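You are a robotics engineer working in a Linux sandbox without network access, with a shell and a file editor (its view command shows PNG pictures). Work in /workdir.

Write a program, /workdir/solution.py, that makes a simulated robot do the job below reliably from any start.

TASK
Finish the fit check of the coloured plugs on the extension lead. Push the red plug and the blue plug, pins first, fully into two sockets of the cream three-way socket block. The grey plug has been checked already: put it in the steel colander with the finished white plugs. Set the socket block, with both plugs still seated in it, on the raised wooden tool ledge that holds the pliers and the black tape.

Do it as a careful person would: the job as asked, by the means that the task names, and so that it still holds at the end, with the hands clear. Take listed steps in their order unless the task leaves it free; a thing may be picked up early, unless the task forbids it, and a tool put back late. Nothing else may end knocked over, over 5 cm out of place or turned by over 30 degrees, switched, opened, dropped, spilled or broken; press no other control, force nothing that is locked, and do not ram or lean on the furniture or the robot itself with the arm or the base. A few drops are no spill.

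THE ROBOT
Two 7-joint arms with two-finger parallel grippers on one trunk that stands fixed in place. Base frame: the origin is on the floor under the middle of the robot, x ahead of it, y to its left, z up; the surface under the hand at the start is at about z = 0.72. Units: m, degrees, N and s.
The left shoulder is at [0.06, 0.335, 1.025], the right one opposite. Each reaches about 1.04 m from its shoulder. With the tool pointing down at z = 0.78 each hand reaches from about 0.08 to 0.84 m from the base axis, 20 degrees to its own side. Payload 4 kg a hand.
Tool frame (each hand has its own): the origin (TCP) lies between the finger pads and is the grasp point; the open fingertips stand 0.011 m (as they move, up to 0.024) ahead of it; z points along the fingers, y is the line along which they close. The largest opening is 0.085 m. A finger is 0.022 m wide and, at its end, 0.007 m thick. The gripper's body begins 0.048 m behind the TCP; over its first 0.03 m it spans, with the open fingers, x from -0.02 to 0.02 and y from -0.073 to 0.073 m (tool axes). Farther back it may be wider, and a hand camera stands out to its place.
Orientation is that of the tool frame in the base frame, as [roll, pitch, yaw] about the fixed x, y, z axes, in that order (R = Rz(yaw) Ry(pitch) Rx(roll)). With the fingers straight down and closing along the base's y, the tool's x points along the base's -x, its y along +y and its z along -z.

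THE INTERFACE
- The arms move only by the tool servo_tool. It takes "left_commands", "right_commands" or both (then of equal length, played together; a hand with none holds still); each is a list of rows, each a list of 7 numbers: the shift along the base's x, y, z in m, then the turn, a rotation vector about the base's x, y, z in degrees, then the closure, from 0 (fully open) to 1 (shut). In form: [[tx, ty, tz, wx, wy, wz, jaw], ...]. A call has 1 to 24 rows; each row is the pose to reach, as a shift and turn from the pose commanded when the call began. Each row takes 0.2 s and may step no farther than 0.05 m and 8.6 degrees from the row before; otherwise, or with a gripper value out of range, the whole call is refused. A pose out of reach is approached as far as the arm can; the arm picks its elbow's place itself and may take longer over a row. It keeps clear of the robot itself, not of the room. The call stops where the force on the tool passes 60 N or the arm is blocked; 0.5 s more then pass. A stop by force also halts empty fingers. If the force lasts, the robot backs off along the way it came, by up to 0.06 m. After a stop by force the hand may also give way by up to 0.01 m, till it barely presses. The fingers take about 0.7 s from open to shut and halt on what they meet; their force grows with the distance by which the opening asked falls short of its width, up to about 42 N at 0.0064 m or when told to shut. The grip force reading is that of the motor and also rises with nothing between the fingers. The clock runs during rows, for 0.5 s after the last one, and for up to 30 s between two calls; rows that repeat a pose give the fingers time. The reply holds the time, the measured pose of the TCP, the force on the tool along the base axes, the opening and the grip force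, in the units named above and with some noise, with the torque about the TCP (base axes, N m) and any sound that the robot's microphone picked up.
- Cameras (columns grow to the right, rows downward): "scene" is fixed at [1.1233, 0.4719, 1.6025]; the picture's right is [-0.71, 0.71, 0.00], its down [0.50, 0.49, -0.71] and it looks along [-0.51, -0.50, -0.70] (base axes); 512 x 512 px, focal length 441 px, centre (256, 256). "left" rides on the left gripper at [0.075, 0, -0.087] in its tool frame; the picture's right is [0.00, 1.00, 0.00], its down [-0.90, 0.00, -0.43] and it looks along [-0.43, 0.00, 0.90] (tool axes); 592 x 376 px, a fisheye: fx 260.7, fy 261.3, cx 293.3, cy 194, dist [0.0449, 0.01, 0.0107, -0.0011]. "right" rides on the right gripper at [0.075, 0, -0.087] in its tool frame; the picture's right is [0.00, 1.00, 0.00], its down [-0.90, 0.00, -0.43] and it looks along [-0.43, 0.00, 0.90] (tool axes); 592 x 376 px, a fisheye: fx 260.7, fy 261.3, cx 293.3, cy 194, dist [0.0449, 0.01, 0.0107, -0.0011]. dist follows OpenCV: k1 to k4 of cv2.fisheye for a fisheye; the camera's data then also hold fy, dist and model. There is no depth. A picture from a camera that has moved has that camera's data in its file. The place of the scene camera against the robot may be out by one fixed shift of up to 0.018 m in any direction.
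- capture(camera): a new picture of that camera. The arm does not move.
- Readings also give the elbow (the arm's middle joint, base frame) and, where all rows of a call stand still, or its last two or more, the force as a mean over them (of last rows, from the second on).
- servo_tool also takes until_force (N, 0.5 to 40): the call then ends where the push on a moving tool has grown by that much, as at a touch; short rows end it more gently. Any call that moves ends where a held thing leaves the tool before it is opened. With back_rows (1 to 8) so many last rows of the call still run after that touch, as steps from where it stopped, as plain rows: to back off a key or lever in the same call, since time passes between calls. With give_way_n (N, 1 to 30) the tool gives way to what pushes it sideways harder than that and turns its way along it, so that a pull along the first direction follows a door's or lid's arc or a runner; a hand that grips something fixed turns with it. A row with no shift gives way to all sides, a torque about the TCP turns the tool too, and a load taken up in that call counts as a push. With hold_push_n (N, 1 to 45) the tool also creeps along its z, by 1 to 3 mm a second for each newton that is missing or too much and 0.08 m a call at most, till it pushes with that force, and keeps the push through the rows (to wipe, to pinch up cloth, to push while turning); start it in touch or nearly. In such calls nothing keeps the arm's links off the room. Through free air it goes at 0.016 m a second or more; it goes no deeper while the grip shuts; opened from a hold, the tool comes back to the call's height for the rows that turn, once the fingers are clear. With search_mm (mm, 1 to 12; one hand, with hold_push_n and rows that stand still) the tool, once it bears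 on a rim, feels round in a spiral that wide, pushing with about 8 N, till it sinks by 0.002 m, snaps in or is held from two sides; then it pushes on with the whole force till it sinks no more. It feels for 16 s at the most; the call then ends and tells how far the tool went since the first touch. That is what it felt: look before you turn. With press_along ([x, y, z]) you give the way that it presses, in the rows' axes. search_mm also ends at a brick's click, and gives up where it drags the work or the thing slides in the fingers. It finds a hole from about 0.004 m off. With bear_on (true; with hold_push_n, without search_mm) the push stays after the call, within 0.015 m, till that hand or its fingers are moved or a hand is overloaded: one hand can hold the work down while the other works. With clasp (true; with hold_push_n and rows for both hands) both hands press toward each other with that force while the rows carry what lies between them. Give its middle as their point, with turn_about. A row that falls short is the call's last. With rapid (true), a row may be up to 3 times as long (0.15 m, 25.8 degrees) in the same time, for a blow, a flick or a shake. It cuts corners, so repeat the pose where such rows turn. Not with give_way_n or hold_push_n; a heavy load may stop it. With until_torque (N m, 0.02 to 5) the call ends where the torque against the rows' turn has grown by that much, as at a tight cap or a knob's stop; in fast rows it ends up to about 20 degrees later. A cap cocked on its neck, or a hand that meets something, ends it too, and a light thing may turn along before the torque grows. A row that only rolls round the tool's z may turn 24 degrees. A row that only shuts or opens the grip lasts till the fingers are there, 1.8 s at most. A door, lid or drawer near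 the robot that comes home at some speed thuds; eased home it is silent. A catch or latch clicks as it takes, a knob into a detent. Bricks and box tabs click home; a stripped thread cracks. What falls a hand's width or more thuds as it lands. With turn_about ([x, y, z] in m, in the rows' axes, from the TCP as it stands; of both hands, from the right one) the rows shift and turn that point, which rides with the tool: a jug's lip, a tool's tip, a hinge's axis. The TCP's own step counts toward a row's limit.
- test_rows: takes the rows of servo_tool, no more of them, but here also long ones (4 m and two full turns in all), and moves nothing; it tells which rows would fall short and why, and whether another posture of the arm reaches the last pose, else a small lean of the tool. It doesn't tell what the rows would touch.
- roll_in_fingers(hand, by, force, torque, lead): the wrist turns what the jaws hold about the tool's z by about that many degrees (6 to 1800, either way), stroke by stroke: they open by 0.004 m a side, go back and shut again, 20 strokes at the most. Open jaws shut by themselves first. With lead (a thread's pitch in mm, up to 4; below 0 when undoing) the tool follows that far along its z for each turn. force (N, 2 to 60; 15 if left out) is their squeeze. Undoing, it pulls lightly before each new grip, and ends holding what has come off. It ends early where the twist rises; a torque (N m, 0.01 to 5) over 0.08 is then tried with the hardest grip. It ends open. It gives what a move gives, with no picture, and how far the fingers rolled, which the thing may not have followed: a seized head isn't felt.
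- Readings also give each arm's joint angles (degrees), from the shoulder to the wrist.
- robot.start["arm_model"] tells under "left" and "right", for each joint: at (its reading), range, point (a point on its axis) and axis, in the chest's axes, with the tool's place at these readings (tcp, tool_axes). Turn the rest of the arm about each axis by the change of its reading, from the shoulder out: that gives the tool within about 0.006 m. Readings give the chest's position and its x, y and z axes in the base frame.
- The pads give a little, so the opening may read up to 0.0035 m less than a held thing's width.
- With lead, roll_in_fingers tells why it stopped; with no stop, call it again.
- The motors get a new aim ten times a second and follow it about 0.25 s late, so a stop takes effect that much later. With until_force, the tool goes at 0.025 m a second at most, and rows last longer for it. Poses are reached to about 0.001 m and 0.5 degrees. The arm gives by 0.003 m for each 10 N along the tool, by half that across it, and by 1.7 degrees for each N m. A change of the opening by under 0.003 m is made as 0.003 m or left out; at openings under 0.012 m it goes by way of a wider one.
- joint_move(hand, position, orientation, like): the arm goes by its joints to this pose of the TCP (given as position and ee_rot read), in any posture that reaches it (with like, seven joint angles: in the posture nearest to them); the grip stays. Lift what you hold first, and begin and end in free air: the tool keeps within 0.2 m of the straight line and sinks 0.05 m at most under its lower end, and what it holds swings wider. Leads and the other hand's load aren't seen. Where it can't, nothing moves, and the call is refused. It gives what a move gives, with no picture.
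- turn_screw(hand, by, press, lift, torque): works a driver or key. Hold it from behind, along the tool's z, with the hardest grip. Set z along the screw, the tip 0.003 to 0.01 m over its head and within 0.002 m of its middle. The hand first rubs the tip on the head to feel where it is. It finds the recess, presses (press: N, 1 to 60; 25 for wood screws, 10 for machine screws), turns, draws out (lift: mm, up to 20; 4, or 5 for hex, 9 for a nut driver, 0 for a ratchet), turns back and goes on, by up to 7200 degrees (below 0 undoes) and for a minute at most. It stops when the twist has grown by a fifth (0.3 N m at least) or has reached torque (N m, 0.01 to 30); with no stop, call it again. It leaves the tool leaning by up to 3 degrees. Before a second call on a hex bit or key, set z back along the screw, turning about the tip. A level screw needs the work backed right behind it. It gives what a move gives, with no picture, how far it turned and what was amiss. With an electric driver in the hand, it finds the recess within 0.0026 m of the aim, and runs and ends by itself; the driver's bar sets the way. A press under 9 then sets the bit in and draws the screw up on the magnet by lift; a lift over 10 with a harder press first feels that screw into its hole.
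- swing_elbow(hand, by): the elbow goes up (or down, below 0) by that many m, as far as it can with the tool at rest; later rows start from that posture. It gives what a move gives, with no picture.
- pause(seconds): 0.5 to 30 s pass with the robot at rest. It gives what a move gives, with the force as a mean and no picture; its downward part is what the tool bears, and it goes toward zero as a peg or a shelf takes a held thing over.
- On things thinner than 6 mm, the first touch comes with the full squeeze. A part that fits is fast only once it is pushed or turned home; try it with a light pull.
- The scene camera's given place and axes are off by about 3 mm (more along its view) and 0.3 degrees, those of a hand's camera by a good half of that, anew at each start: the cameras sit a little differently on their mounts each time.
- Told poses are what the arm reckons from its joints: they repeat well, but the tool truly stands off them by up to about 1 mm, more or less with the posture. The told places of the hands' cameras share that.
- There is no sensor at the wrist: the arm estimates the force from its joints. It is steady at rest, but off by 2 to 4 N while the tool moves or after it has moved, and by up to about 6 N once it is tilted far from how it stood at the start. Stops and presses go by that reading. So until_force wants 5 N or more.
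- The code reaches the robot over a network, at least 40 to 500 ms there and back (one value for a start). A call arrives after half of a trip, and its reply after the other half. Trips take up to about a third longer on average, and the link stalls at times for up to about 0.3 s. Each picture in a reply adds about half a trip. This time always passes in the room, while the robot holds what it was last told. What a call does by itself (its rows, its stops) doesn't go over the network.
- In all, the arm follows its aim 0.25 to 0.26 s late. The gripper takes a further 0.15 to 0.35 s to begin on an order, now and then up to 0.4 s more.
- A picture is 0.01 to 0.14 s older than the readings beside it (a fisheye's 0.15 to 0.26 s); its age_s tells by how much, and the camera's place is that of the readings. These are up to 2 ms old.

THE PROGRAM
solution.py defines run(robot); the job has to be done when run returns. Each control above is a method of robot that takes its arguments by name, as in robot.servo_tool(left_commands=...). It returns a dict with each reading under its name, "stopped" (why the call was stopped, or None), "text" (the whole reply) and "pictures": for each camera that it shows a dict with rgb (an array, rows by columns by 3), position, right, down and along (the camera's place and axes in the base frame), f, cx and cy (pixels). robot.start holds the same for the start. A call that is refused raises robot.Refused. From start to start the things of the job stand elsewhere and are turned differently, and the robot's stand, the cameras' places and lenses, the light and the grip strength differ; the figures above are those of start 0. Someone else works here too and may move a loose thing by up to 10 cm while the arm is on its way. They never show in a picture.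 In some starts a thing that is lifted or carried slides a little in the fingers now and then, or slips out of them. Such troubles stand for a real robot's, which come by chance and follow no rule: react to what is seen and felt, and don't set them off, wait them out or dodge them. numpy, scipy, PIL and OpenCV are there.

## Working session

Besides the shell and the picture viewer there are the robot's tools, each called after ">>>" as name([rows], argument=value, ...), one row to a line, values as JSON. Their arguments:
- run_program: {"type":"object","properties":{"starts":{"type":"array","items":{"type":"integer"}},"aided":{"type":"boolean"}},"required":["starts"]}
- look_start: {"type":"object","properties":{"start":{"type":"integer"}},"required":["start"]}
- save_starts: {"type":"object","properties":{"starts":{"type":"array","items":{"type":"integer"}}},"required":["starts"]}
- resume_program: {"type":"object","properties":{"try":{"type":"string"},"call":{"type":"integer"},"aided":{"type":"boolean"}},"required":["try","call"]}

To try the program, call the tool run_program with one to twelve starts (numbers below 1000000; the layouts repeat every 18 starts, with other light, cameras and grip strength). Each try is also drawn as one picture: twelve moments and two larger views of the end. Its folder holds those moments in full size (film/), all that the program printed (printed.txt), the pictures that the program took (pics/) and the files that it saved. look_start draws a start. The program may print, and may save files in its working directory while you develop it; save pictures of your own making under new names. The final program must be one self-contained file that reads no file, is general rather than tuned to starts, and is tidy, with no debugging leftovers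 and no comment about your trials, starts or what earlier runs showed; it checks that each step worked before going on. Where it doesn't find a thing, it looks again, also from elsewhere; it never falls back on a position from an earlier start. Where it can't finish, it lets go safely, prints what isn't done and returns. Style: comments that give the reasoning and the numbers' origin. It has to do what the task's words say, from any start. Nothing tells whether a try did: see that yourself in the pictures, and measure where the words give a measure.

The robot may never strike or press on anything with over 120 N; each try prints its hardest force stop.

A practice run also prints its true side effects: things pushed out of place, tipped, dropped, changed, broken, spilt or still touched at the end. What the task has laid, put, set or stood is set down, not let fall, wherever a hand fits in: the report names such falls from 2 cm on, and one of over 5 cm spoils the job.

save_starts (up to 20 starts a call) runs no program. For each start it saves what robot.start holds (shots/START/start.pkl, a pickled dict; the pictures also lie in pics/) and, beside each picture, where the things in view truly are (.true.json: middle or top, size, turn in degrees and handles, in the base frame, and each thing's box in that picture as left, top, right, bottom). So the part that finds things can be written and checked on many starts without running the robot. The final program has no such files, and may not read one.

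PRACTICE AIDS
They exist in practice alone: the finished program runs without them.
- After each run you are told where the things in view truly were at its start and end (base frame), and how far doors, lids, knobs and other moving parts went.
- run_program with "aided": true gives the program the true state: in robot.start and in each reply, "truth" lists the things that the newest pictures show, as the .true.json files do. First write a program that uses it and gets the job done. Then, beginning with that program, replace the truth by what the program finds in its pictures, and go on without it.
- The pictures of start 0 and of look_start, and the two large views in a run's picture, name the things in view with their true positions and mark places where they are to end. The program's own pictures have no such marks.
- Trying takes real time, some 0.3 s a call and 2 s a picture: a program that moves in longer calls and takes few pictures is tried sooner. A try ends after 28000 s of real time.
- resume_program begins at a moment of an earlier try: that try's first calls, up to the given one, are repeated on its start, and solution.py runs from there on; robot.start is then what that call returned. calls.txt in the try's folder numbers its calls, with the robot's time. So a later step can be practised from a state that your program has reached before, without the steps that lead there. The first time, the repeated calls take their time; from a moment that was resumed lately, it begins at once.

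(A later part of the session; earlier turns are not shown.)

>>> run_program(starts=[916542,389917,341588,902613,956236,478661,615192,440791,437570,699957,935470,604847])

```text
start 916542: the program ran to its end; ended at 291 s after 151 calls; force stops 0; side effects: none; picture: runs/044_start916542/film.png
truly, at the start (base frame, m): red plug middle [0.55, 0.025, 0.727], turned -90.0 degrees; three-way socket block middle [0.614, -0.169, 0.73], turned 22.0 degrees; blue plug middle [0.55, -0.075, 0.727], turned -90.0 degrees; grey plug middle [0.6, -0.3, 0.727], turned -90.0 degrees; steel colander middle [0.825, -0.194, 0.763], turned -117.0 degrees; tool ledge top [0.65, 0.275, 0.805], turned -90.0 degrees; pliers handle middle [0.647, 0.244, 0.81], turned to 0.0 degrees (shut 0.0, open 36.0); steel pliers middle [0.652, 0.232, 0.809], turned -90.0 degrees; insulating tape roll middle [0.714, 0.271, 0.814], turned -70.0 degrees; extension cord middle [0.635, -0.029, 0.727]; black screwdriver middle [0.666, 0.32, 0.814], turned 95.0 degrees; glass cup middle [0.766, 0.239, 0.839], turned -90.0 degrees; green plug middle [0.58, -0.45, 0.727], turned -90.0 degrees; plug cover middle [0.733, 0.07, 0.731], turned 48.0 degrees; lead plug middle [0.733, 0.07, 0.724], turned 48.0 degrees; white plug middle [0.787, 0.07, 0.761], turned 172.0 degrees
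truly, at the end (base frame, m): red plug middle [0.555, 0.248, 0.836], turned 180.0 degrees; three-way socket block middle [0.554, 0.276, 0.815], turned 0.0 degrees; blue plug middle [0.555, 0.304, 0.836], turned 180.0 degrees; grey plug middle [0.805, -0.198, 0.743], turned -92.0 degrees; steel colander middle [0.825, -0.194, 0.763], turned -117.0 degrees; tool ledge top [0.65, 0.275, 0.805], turned -90.0 degrees; black screwdriver middle [0.666, 0.32, 0.814], turned 95.0 degrees; green plug middle [0.58, -0.45, 0.727], turned -90.0 degrees; pliers handle middle [0.647, 0.244, 0.81], turned to 0.0 degrees (shut 0.0, open 36.0); steel pliers middle [0.652, 0.232, 0.809], turned -90.0 degrees; insulating tape roll middle [0.714, 0.271, 0.814], turned -70.0 degrees; orange tester screwdriver middle [0.71, -0.484, 0.726], turned 0.0 degrees; glass cup middle [0.766, 0.239, 0.839], turned -90.0 degrees; extension cord middle [0.584, 0.094, 0.748]
truly, parts that move: pliers handle turns from 0 (shut) to 36 (open) degrees: 0 at the start, 0 to 0 on the way, 0 at the end; right box flap turns from 0 (shut) to 212 (open) degrees: 212 at the start, 212 to 212 on the way, 212 at the end; left box flap turns from 0 (shut) to 204 (open) degrees: 204 at the start, 204 to 204 on the way, 204 at the end
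all done

start 389917: the program ran to its end; ended at 223 s after 127 calls; force stops 0; side effects: none; picture: runs/044_start389917/film.png
truly, at the start (base frame, m): red plug middle [0.5, 0.025, 0.727], turned -90.0 degrees; three-way socket block middle [0.489, -0.186, 0.73], turned 26.0 degrees; blue plug middle [0.5, -0.075, 0.727], turned -90.0 degrees; grey plug middle [0.55, -0.3, 0.727], turned -90.0 degrees; steel colander middle [0.775, -0.194, 0.763], turned -117.0 degrees; tool ledge top [0.6, 0.275, 0.805], turned -90.0 degrees; steel pliers middle [0.602, 0.232, 0.809], turned -90.0 degrees; pliers handle middle [0.597, 0.244, 0.81], turned to 0.0 degrees (shut 0.0, open 36.0); insulating tape roll middle [0.664, 0.271, 0.814], turned -70.0 degrees; glass cup middle [0.716, 0.239, 0.839], turned -90.0 degrees; black screwdriver middle [0.616, 0.32, 0.814], turned 95.0 degrees; plug cover middle [0.683, 0.07, 0.731], turned 48.0 degrees; white plug middle [0.737, 0.07, 0.761], turned 172.0 degrees; extension cord middle [0.477, 0.033, 0.698]; lead plug middle [0.683, 0.07, 0.724], turned 48.0 degrees; left box flap middle [0.797, 0.149, 0.79], turned to 204.0 degrees (shut 0.0, open 204.0)
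truly, at the end (base frame, m): red plug middle [0.505, 0.248, 0.836], turned 179.0 degrees; three-way socket block middle [0.505, 0.276, 0.815], turned -1.0 degrees; blue plug middle [0.506, 0.304, 0.836], turned 179.0 degrees; grey plug middle [0.764, -0.197, 0.743], turned -91.0 degrees; steel colander middle [0.775, -0.194, 0.763], turned -117.0 degrees; tool ledge top [0.6, 0.275, 0.805], turned -90.0 degrees; black screwdriver middle [0.616, 0.32, 0.814], turned 95.0 degrees; green plug middle [0.53, -0.45, 0.727], turned -90.0 degrees; pliers handle middle [0.597, 0.244, 0.81], turned to -0.0 degrees (shut 0.0, open 36.0); steel pliers middle [0.602, 0.232, 0.809], turned -90.0 degrees; insulating tape roll middle [0.664, 0.271, 0.814], turned -70.0 degrees; glass cup middle [0.716, 0.239, 0.839], turned -90.0 degrees; orange tester screwdriver middle [0.66, -0.484, 0.726], turned 0.0 degrees; extension cord middle [0.483, 0.103, 0.712]
truly, parts that move: pliers handle turns from 0 (shut) to 36 (open) degrees: 0 at the start, 0 to 0 on the way, -0 at the end; left box flap turns from 0 (shut) to 204 (open) degrees: 204 at the start, 204 to 204 on the way, 204 at the end; right box flap turns from 0 (shut) to 212 (open) degrees: 212 at the start, 212 to 212 on the way, 212 at the end
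all done

start 341588: the program ran to its end; ended at 255 s after 137 calls; force stops 0; side effects: none; picture: runs/044_start341588/film.png
truly, at the start (base frame, m): red plug middle [0.55, 0.075, 0.727], turned -90.0 degrees; three-way socket block middle [0.594, 0.026, 0.73], turned -92.0 degrees; blue plug middle [0.55, -0.025, 0.727], turned -90.0 degrees; grey plug middle [0.6, -0.25, 0.727], turned -90.0 degrees; steel colander middle [0.825, -0.144, 0.763], turned -117.0 degrees; tool ledge top [0.65, 0.325, 0.805], turned -90.0 degrees; pliers handle middle [0.647, 0.294, 0.81], turned to 0.0 degrees (shut 0.0, open 36.0); steel pliers middle [0.652, 0.282, 0.809], turned -90.0 degrees; black screwdriver middle [0.666, 0.37, 0.814], turned 95.0 degrees
truly, at the end (base frame, m): red plug middle [0.556, 0.296, 0.836], turned 1.0 degrees; three-way socket block middle [0.556, 0.324, 0.815], turned 1.0 degrees; blue plug middle [0.555, 0.352, 0.836], turned 1.0 degrees; grey plug middle [0.808, -0.143, 0.741], turned -98.0 degrees; steel colander middle [0.825, -0.144, 0.763], turned -117.0 degrees; tool ledge top [0.65, 0.325, 0.805], turned -90.0 degrees; pliers handle middle [0.647, 0.294, 0.81], turned to 0.0 degrees (shut 0.0, open 36.0); black screwdriver middle [0.666, 0.37, 0.814], turned 95.0 degrees; steel pliers middle [0.652, 0.282, 0.809], turned -90.0 degrees; green plug middle [0.58, -0.4, 0.727], turned -90.0 degrees; insulating tape roll middle [0.714, 0.321, 0.814], turned -70.0 degrees; glass cup middle [0.766, 0.289, 0.839], turned -90.0 degrees; orange tester screwdriver middle [0.71, -0.434, 0.726], turned 0.0 degrees; extension cord middle [0.55, 0.143, 0.727]
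truly, parts that move: pliers handle turns from 0 (shut) to 36 (open) degrees: 0 at the start, 0 to 0 on the way, 0 at the end; right box flap turns from 0 (shut) to 212 (open) degrees: 212 at the start, 212 to 212 on the way, 212 at the end; left box flap turns from 0 (shut) to 204 (open) degrees: 204 at the start, 204 to 204 on the way, 204 at the end
all done

start 902613: the program ran to its end; ended at 242 s after 124 calls; force stops 0; side effects: none; picture: runs/044_start902613/film.png
truly, at the start (base frame, m): red plug middle [0.55, 0.025, 0.727], turned -90.0 degrees; three-way socket block middle [0.588, -0.166, 0.73], turned -9.0 degrees; blue plug middle [0.55, -0.075, 0.727], turned -90.0 degrees; grey plug middle [0.6, -0.3, 0.727], turned -90.0 degrees; steel colander middle [0.825, -0.194, 0.763], turned -117.0 degrees; tool ledge top [0.65, 0.275, 0.805], turned -90.0 degrees; pliers handle middle [0.647, 0.244, 0.81], turned to 0.0 degrees (shut 0.0, open 36.0); steel pliers middle [0.652, 0.232, 0.809], turned -90.0 degrees; insulating tape roll middle [0.714, 0.271, 0.814], turned -70.0 degrees; black screwdriver middle [0.666, 0.32, 0.814], turned 95.0 degrees; glass cup middle [0.766, 0.239, 0.839], turned -90.0 degrees; plug cover middle [0.733, 0.07, 0.731], turned 48.0 degrees; extension cord middle [0.502, 0.01, 0.677]; lead plug middle [0.733, 0.07, 0.724], turned 48.0 degrees; white plug middle [0.787, 0.07, 0.761], turned 172.0 degrees; left box flap middle [0.847, 0.148, 0.79], turned to 204.0 degrees (shut 0.0, open 204.0)
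truly, at the end (base frame, m): red plug middle [0.56, 0.247, 0.836], turned 180.0 degrees; three-way socket block middle [0.56, 0.275, 0.815], turned 0.0 degrees; blue plug middle [0.56, 0.303, 0.836], turned 180.0 degrees; grey plug middle [0.804, -0.194, 0.738], turned -86.0 degrees; steel colander middle [0.825, -0.194, 0.763], turned -117.0 degrees; tool ledge top [0.65, 0.275, 0.805], turned -90.0 degrees; black screwdriver middle [0.666, 0.32, 0.814], turned 95.0 degrees; green plug middle [0.58, -0.45, 0.727], turned -90.0 degrees; pliers handle middle [0.647, 0.244, 0.81], turned to 0.0 degrees (shut 0.0, open 36.0); steel pliers middle [0.652, 0.232, 0.809], turned -90.0 degrees; insulating tape roll middle [0.714, 0.271, 0.814], turned -70.0 degrees; orange tester screwdriver middle [0.71, -0.484, 0.726], turned 0.0 degrees; glass cup middle [0.766, 0.239, 0.839], turned -90.0 degrees
truly, parts that move: pliers handle turns from 0 (shut) to 36 (open) degrees: 0 at the start, 0 to 0 on the way, 0 at the end; left box flap turns from 0 (shut) to 204 (open) degrees: 204 at the start, 204 to 204 on the way, 204 at the end; right box flap turns from 0 (shut) to 212 (open) degrees: 212 at the start, 212 to 212 on the way, 212 at the end
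all done

start 956236: the program ran to its end; ended at 255 s after 124 calls; force stops 0; side effects: none; picture: runs/044_start956236/film.png
truly, at the start (base frame, m): red plug middle [0.5, 0.025, 0.727], turned -90.0 degrees; three-way socket block middle [0.546, -0.175, 0.73], turned -17.0 degrees; blue plug middle [0.5, -0.075, 0.727], turned -90.0 degrees; grey plug middle [0.55, -0.3, 0.727], turned -90.0 degrees; steel colander middle [0.775, -0.194, 0.763], turned -117.0 degrees; tool ledge top [0.6, 0.275, 0.805], turned -90.0 degrees; pliers handle middle [0.597, 0.244, 0.81], turned to 0.0 degrees (shut 0.0, open 36.0); steel pliers middle [0.602, 0.232, 0.809], turned -90.0 degrees; insulating tape roll middle [0.664, 0.271, 0.814], turned -70.0 degrees; glass cup middle [0.716, 0.239, 0.839], turned -90.0 degrees; black screwdriver middle [0.616, 0.32, 0.814], turned 95.0 degrees; extension cord middle [0.453, 0.007, 0.677]; green plug middle [0.53, -0.45, 0.727], turned -90.0 degrees; plug cover middle [0.683, 0.07, 0.731], turned 48.0 degrees; lead plug middle [0.683, 0.07, 0.724], turned 48.0 degrees; white plug middle [0.737, 0.07, 0.761], turned 172.0 degrees
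truly, at the end (base frame, m): red plug middle [0.506, 0.245, 0.836], turned 179.0 degrees; three-way socket block middle [0.506, 0.273, 0.815], turned -1.0 degrees; blue plug middle [0.507, 0.301, 0.836], turned 179.0 degrees; grey plug middle [0.758, -0.197, 0.744], turned -95.0 degrees; steel colander middle [0.775, -0.194, 0.763], turned -117.0 degrees; tool ledge top [0.6, 0.275, 0.805], turned -90.0 degrees; black screwdriver middle [0.616, 0.32, 0.814], turned 95.0 degrees; green plug middle [0.53, -0.45, 0.727], turned -90.0 degrees; pliers handle middle [0.597, 0.244, 0.81], turned to 0.0 degrees (shut 0.0, open 36.0); steel pliers middle [0.602, 0.232, 0.809], turned -90.0 degrees; insulating tape roll middle [0.664, 0.271, 0.814], turned -70.0 degrees; glass cup middle [0.716, 0.239, 0.839], turned -90.0 degrees; orange tester screwdriver middle [0.66, -0.484, 0.726], turned 0.0 degrees
truly, parts that move: pliers handle turns from 0 (shut) to 36 (open) degrees: 0 at the start, 0 to 0 on the way, 0 at the end; right box flap turns from 0 (shut) to 212 (open) degrees: 212 at the start, 212 to 212 on the way, 212 at the end; left box flap turns from 0 (shut) to 204 (open) degrees: 204 at the start, 204 to 204 on the way, 204 at the end
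all done

start 478661: the program ran to its end; ended at 232 s after 122 calls; force stops 0; side effects: none; picture: runs/044_start478661/film.png
truly, at the start (base frame, m): red plug middle [0.55, 0.025, 0.727], turned -90.0 degrees; three-way socket block middle [0.571, -0.177, 0.73], turned -65.0 degrees; blue plug middle [0.55, -0.075, 0.727], turned -90.0 degrees; grey plug middle [0.6, -0.3, 0.727], turned -90.0 degrees; steel colander middle [0.825, -0.194, 0.763], turned -117.0 degrees; tool ledge top [0.65, 0.275, 0.805], turned -90.0 degrees; pliers handle middle [0.647, 0.244, 0.81], turned to 0.0 degrees (shut 0.0, open 36.0); green plug middle [0.58, -0.45, 0.727], turned -90.0 degrees; steel pliers middle [0.652, 0.232, 0.809], turned -90.0 degrees; black screwdriver middle [0.666, 0.32, 0.814], turned 95.0 degrees; insulating tape roll middle [0.714, 0.271, 0.814], turned -70.0 degrees; extension cord middle [0.494, 0.008, 0.679]; glass cup middle [0.766, 0.239, 0.839], turned -90.0 degrees; white plug middle [0.772, -0.171, 0.74], turned 161.0 degrees; white plug middle [0.797, -0.25, 0.737], turned 85.0 degrees; white plug middle [0.778, -0.209, 0.733], turned -151.0 degrees
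truly, at the end (base frame, m): red plug middle [0.562, 0.245, 0.836], turned 1.0 degrees; three-way socket block middle [0.561, 0.273, 0.815], turned 1.0 degrees; blue plug middle [0.561, 0.301, 0.836], turned 1.0 degrees; grey plug middle [0.809, -0.197, 0.743], turned -94.0 degrees; steel colander middle [0.825, -0.194, 0.763], turned -117.0 degrees; tool ledge top [0.65, 0.275, 0.805], turned -90.0 degrees; black screwdriver middle [0.666, 0.32, 0.814], turned 95.0 degrees; green plug middle [0.58, -0.45, 0.727], turned -90.0 degrees; pliers handle middle [0.647, 0.244, 0.81], turned to 0.0 degrees (shut 0.0, open 36.0); steel pliers middle [0.652, 0.232, 0.809], turned -90.0 degrees; insulating tape roll middle [0.714, 0.271, 0.814], turned -70.0 degrees; orange tester screwdriver middle [0.71, -0.484, 0.726], turned 0.0 degrees; glass cup middle [0.766, 0.239, 0.839], turned -90.0 degrees
truly, parts that move: pliers handle turns from 0 (shut) to 36 (open) degrees: 0 at the start, 0 to 0 on the way, 0 at the end; right box flap turns from 0 (shut) to 212 (open) degrees: 212 at the start, 212 to 212 on the way, 212 at the end; left box flap turns from 0 (shut) to 204 (open) degrees: 204 at the start, 204 to 204 on the way, 204 at the end
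all done

start 615192: the program ran to its end; ended at 240 s after 126 calls; force stops 0; side effects: none; picture: runs/044_start615192/film.png
truly, at the start (base frame, m): red plug middle [0.55, 0.025, 0.727], turned -90.0 degrees; three-way socket block middle [0.605, -0.204, 0.73], turned -150.0 degrees; blue plug middle [0.55, -0.075, 0.727], turned -90.0 degrees; grey plug middle [0.6, -0.3, 0.727], turned -90.0 degrees; steel colander middle [0.825, -0.194, 0.763], turned -117.0 degrees; tool ledge top [0.65, 0.275, 0.805], turned -90.0 degrees; pliers handle middle [0.647, 0.244, 0.81], turned to 0.0 degrees (shut 0.0, open 36.0); steel pliers middle [0.652, 0.232, 0.809], turned -90.0 degrees; green plug middle [0.58, -0.45, 0.727], turned -90.0 degrees; insulating tape roll middle [0.714, 0.271, 0.814], turned -70.0 degrees; black screwdriver middle [0.666, 0.32, 0.814], turned 95.0 degrees; extension cord middle [0.516, 0.072, 0.678]; glass cup middle [0.766, 0.239, 0.839], turned -90.0 degrees
truly, at the end (base frame, m): red plug middle [0.557, 0.247, 0.836], turned 0.0 degrees; three-way socket block middle [0.558, 0.275, 0.815], turned 0.0 degrees; blue plug middle [0.557, 0.302, 0.836], turned 0.0 degrees; grey plug middle [0.809, -0.193, 0.744], turned -99.0 degrees; steel colander middle [0.825, -0.194, 0.763], turned -117.0 degrees; tool ledge top [0.65, 0.275, 0.805], turned -90.0 degrees; black screwdriver middle [0.666, 0.32, 0.814], turned 95.0 degrees; green plug middle [0.58, -0.45, 0.727], turned -90.0 degrees; pliers handle middle [0.647, 0.244, 0.81], turned to 0.0 degrees (shut 0.0, open 36.0); steel pliers middle [0.652, 0.232, 0.809], turned -90.0 degrees; insulating tape roll middle [0.714, 0.271, 0.814], turned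 -70.0 degrees; orange tester screwdriver middle [0.71, -0.484, 0.726], turned 0.0 degrees; glass cup middle [0.766, 0.239, 0.839], turned -90.0 degrees
truly, parts that move: pliers handle turns from 0 (shut) to 36 (open) degrees: 0 at the start, 0 to 0 on the way, 0 at the end; right box flap turns from 0 (shut) to 212 (open) degrees: 212 at the start, 212 to 212 on the way, 212 at the end; left box flap turns from 0 (shut) to 204 (open) degrees: 204 at the start, 204 to 204 on the way, 204 at the end
all done

start 440791: the program ran to its end; ended at 219 s after 125 calls; force stops 0; side effects: none; picture: runs/044_start440791/film.png
truly, at the start (base frame, m): red plug middle [0.5, 0.075, 0.727], turned -90.0 degrees; three-way socket block middle [0.536, -0.134, 0.73], turned 44.0 degrees; blue plug middle [0.5, -0.025, 0.727], turned -90.0 degrees; grey plug middle [0.55, -0.25, 0.727], turned -90.0 degrees; steel colander middle [0.775, -0.144, 0.763], turned -117.0 degrees; tool ledge top [0.6, 0.325, 0.805], turned -90.0 degrees; pliers handle middle [0.597, 0.294, 0.81], turned to 0.0 degrees (shut 0.0, open 36.0); steel pliers middle [0.602, 0.282, 0.809], turned -90.0 degrees; insulating tape roll middle [0.664, 0.321, 0.814], turned -70.0 degrees; extension cord middle [0.486, 0.082, 0.697]; glass cup middle [0.716, 0.289, 0.839], turned -90.0 degrees; black screwdriver middle [0.616, 0.37, 0.814], turned 95.0 degrees; green plug middle [0.53, -0.4, 0.727], turned -90.0 degrees
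truly, at the end (base frame, m): red plug middle [0.508, 0.294, 0.836], turned 180.0 degrees; three-way socket block middle [0.508, 0.322, 0.815], turned 0.0 degrees; blue plug middle [0.508, 0.35, 0.836], turned 180.0 degrees; grey plug middle [0.762, -0.146, 0.743], turned -94.0 degrees; steel colander middle [0.775, -0.144, 0.763], turned -117.0 degrees; tool ledge top [0.6, 0.325, 0.805], turned -90.0 degrees; black screwdriver middle [0.616, 0.37, 0.814], turned 95.0 degrees; pliers handle middle [0.597, 0.294, 0.81], turned to 0.0 degrees (shut 0.0, open 36.0); steel pliers middle [0.602, 0.282, 0.809], turned -90.0 degrees; insulating tape roll middle [0.664, 0.321, 0.814], turned -70.0 degrees; green plug middle [0.53, -0.4, 0.727], turned -90.0 degrees; glass cup middle [0.716, 0.289, 0.839], turned -90.0 degrees; orange tester screwdriver middle [0.66, -0.434, 0.726], turned 0.0 degrees; extension cord middle [0.482, 0.148, 0.71]
truly, parts that move: pliers handle turns from 0 (shut) to 36 (open) degrees: 0 at the start, 0 to 0 on the way, 0 at the end; right box flap turns from 0 (shut) to 212 (open) degrees: 212 at the start, 212 to 212 on the way, 212 at the end; left box flap turns from 0 (shut) to 204 (open) degrees: 204 at the start, 204 to 204 on the way, 204 at the end
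all done

start 437570: the program ran to its end; ended at 258 s after 143 calls; force stops 0; side effects: none; picture: runs/044_start437570/film.png
truly, at the start (base frame, m): red plug middle [0.55, 0.025, 0.727], turned -90.0 degrees; three-way socket block middle [0.603, -0.152, 0.73], turned 149.0 degrees; blue plug middle [0.55, -0.075, 0.727], turned -90.0 degrees; grey plug middle [0.6, -0.3, 0.727], turned -90.0 degrees; steel colander middle [0.825, -0.194, 0.763], turned -117.0 degrees; tool ledge top [0.65, 0.275, 0.805], turned -90.0 degrees; green plug middle [0.58, -0.45, 0.727], turned -90.0 degrees; pliers handle middle [0.647, 0.244, 0.81], turned to 0.0 degrees (shut 0.0, open 36.0); steel pliers middle [0.652, 0.232, 0.809], turned -90.0 degrees; orange tester screwdriver middle [0.71, -0.484, 0.726], turned 0.0 degrees; insulating tape roll middle [0.714, 0.271, 0.814], turned -70.0 degrees; black screwdriver middle [0.666, 0.32, 0.814], turned 95.0 degrees; extension cord middle [0.519, 0.104, 0.672]; white plug middle [0.797, -0.25, 0.737], turned 85.0 degrees; glass cup middle [0.766, 0.239, 0.839], turned -90.0 degrees; white plug middle [0.772, -0.171, 0.74], turned 161.0 degrees
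truly, at the end (base frame, m): red plug middle [0.556, 0.244, 0.836], turned -1.0 degrees; three-way socket block middle [0.557, 0.272, 0.815], turned -1.0 degrees; blue plug middle [0.557, 0.3, 0.836], turned -1.0 degrees; grey plug middle [0.808, -0.194, 0.741], turned -95.0 degrees; steel colander middle [0.825, -0.194, 0.763], turned -117.0 degrees; tool ledge top [0.65, 0.275, 0.805], turned -90.0 degrees; black screwdriver middle [0.666, 0.32, 0.814], turned 95.0 degrees; green plug middle [0.58, -0.45, 0.727], turned -90.0 degrees; pliers handle middle [0.647, 0.244, 0.81], turned to 0.0 degrees (shut 0.0, open 36.0); steel pliers middle [0.652, 0.232, 0.809], turned -90.0 degrees; insulating tape roll middle [0.714, 0.271, 0.814], turned -70.0 degrees; orange tester screwdriver middle [0.71, -0.484, 0.726], turned 0.0 degrees; glass cup middle [0.766, 0.239, 0.839], turned -90.0 degrees; extension cord middle [0.503, 0.138, 0.683]
truly, parts that move: pliers handle turns from 0 (shut) to 36 (open) degrees: 0 at the start, 0 to 0 on the way, 0 at the end; right box flap turns from 0 (shut) to 212 (open) degrees: 212 at the start, 212 to 212 on the way, 212 at the end; left box flap turns from 0 (shut) to 204 (open) degrees: 204 at the start, 204 to 204 on the way, 204 at the end
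all done

start 699957: the program ran to its end; ended at 228 s after 126 calls; force stops 0; side effects: none; picture: runs/044_start699957/film.png
truly, at the start (base frame, m): red plug middle [0.45, 0.025, 0.727], turned -90.0 degrees; three-way socket block middle [0.488, -0.199, 0.73], turned -177.0 degrees; blue plug middle [0.45, -0.075, 0.727], turned -90.0 degrees; grey plug middle [0.5, -0.3, 0.727], turned -90.0 degrees; steel colander middle [0.725, -0.194, 0.763], turned -117.0 degrees; tool ledge top [0.55, 0.275, 0.805], turned -90.0 degrees; pliers handle middle [0.547, 0.244, 0.81], turned to 0.0 degrees (shut 0.0, open 36.0); steel pliers middle [0.552, 0.232, 0.809], turned -90.0 degrees; insulating tape roll middle [0.614, 0.271, 0.814], turned -70.0 degrees; glass cup middle [0.666, 0.239, 0.839], turned -90.0 degrees; black screwdriver middle [0.566, 0.32, 0.814], turned 95.0 degrees; green plug middle [0.48, -0.45, 0.727], turned -90.0 degrees; plug cover middle [0.633, 0.07, 0.731], turned 48.0 degrees; extension cord middle [0.416, 0.08, 0.675]; lead plug middle [0.633, 0.07, 0.724], turned 48.0 degrees; white plug middle [0.687, 0.07, 0.761], turned 172.0 degrees
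truly, at the end (base frame, m): red plug middle [0.453, 0.244, 0.836], turned -3.0 degrees; three-way socket block middle [0.455, 0.272, 0.815], turned -3.0 degrees; blue plug middle [0.456, 0.3, 0.836], turned -3.0 degrees; grey plug middle [0.713, -0.192, 0.741], turned -94.0 degrees; steel colander middle [0.725, -0.194, 0.763], turned -117.0 degrees; tool ledge top [0.55, 0.275, 0.805], turned -90.0 degrees; black screwdriver middle [0.566, 0.32, 0.814], turned 95.0 degrees; pliers handle middle [0.547, 0.244, 0.81], turned to 0.0 degrees (shut 0.0, open 36.0); green plug middle [0.48, -0.45, 0.727], turned -90.0 degrees; steel pliers middle [0.552, 0.232, 0.809], turned -90.0 degrees; insulating tape roll middle [0.614, 0.271, 0.814], turned -70.0 degrees; glass cup middle [0.666, 0.239, 0.839], turned -90.0 degrees; orange tester screwdriver middle [0.61, -0.484, 0.726], turned 0.0 degrees; white plug middle [0.697, -0.25, 0.737], turned 85.0 degrees; extension cord middle [0.409, 0.111, 0.686]
truly, parts that move: pliers handle turns from 0 (shut) to 36 (open) degrees: 0 at the start, 0 to 0 on the way, 0 at the end; right box flap turns from 0 (shut) to 212 (open) degrees: 212 at the start, 212 to 212 on the way, 212 at the end; left box flap turns from 0 (shut) to 204 (open) degrees: 204 at the start, 204 to 204 on the way, 204 at the end
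all done

start 935470: the program ran to its end; ended at 268 s after 125 calls; force stops 0; side effects: none; picture: runs/044_start935470/film.png
truly, at the start (base frame, m): red plug middle [0.55, 0.075, 0.727], turned -90.0 degrees; three-way socket block middle [0.626, 0.013, 0.73], turned -180.0 degrees; blue plug middle [0.55, -0.025, 0.727], turned -90.0 degrees; grey plug middle [0.6, -0.25, 0.727], turned -90.0 degrees; steel colander middle [0.825, -0.144, 0.763], turned -117.0 degrees; tool ledge top [0.65, 0.325, 0.805], turned -90.0 degrees; pliers handle middle [0.647, 0.294, 0.81], turned to 0.0 degrees (shut 0.0, open 36.0); steel pliers middle [0.652, 0.282, 0.809], turned -90.0 degrees; black screwdriver middle [0.666, 0.37, 0.814], turned 95.0 degrees; insulating tape roll middle [0.714, 0.321, 0.814], turned -70.0 degrees; extension cord middle [0.525, 0.183, 0.672]; glass cup middle [0.766, 0.289, 0.839], turned -90.0 degrees
truly, at the end (base frame, m): red plug middle [0.559, 0.289, 0.836], turned 0.0 degrees; three-way socket block middle [0.559, 0.317, 0.815], turned 0.0 degrees; blue plug middle [0.558, 0.345, 0.836], turned 0.0 degrees; grey plug middle [0.81, -0.142, 0.741], turned -96.0 degrees; steel colander middle [0.825, -0.144, 0.763], turned -117.0 degrees; tool ledge top [0.65, 0.325, 0.805], turned -90.0 degrees; pliers handle middle [0.647, 0.294, 0.81], turned to 0.0 degrees (shut 0.0, open 36.0); black screwdriver middle [0.666, 0.37, 0.814], turned 95.0 degrees; steel pliers middle [0.652, 0.282, 0.809], turned -90.0 degrees; green plug middle [0.58, -0.4, 0.727], turned -90.0 degrees; insulating tape roll middle [0.714, 0.321, 0.814], turned -70.0 degrees; glass cup middle [0.766, 0.289, 0.839], turned -90.0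 degrees; extension cord middle [0.51, 0.189, 0.682]; orange tester screwdriver middle [0.71, -0.434, 0.726], turned 0.0 degrees
truly, parts that move: pliers handle turns from 0 (shut) to 36 (open) degrees: 0 at the start, 0 to 0 on the way, 0 at the end; right box flap turns from 0 (shut) to 212 (open) degrees: 212 at the start, 212 to 212 on the way, 212 at the end; left box flap turns from 0 (shut) to 204 (open) degrees: 204 at the start, 204 to 204 on the way, 204 at the end
all done

start 604847: the program ran to its end; ended at 213 s after 127 calls; force stops 0; side effects: none; picture: runs/044_start604847/film.png
truly, at the start (base frame, m): red plug middle [0.55, 0.075, 0.727], turned -90.0 degrees; three-way socket block middle [0.496, -0.104, 0.73], turned 51.0 degrees; blue plug middle [0.55, -0.025, 0.727], turned -90.0 degrees; grey plug middle [0.6, -0.25, 0.727], turned -90.0 degrees; steel colander middle [0.825, -0.144, 0.763], turned -117.0 degrees; tool ledge top [0.65, 0.325, 0.805], turned -90.0 degrees; pliers handle middle [0.647, 0.294, 0.81], turned to 0.0 degrees (shut 0.0, open 36.0); steel pliers middle [0.652, 0.282, 0.809], turned -90.0 degrees; insulating tape roll middle [0.714, 0.321, 0.814], turned -70.0 degrees; black screwdriver middle [0.666, 0.37, 0.814], turned 95.0 degrees; glass cup middle [0.766, 0.289, 0.839], turned -90.0 degrees; extension cord middle [0.518, 0.1, 0.689]; plug cover middle [0.733, 0.12, 0.731], turned 48.0 degrees; lead plug middle [0.733, 0.12, 0.724], turned 48.0 degrees; green plug middle [0.58, -0.4, 0.727], turned -90.0 degrees; white plug middle [0.787, 0.12, 0.761], turned 172.0 degrees
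truly, at the end (base frame, m): red plug middle [0.555, 0.297, 0.836], turned -180.0 degrees; three-way socket block middle [0.555, 0.325, 0.815], turned 0.0 degrees; blue plug middle [0.555, 0.353, 0.836], turned -180.0 degrees; grey plug middle [0.809, -0.146, 0.743], turned -96.0 degrees; steel colander middle [0.825, -0.144, 0.763], turned -117.0 degrees; tool ledge top [0.65, 0.325, 0.805], turned -90.0 degrees; pliers handle middle [0.647, 0.294, 0.81], turned to 0.0 degrees (shut 0.0, open 36.0); black screwdriver middle [0.666, 0.37, 0.814], turned 95.0 degrees; steel pliers middle [0.652, 0.282, 0.809], turned -90.0 degrees; green plug middle [0.58, -0.4, 0.727], turned -90.0 degrees; insulating tape roll middle [0.714, 0.321, 0.814], turned -70.0 degrees; glass cup middle [0.766, 0.289, 0.839], turned -90.0 degrees; orange tester screwdriver middle [0.71, -0.434, 0.726], turned 0.0 degrees; extension cord middle [0.525, 0.151, 0.7]
truly, parts that move: pliers handle turns from 0 (shut) to 36 (open) degrees: 0 at the start, 0 to 0 on the way, 0 at the end; right box flap turns from 0 (shut) to 212 (open) degrees: 212 at the start, 212 to 212 on the way, 212 at the end; left box flap turns from 0 (shut) to 204 (open) degrees: 204 at the start, 204 to 204 on the way, 204 at the end
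all done
```

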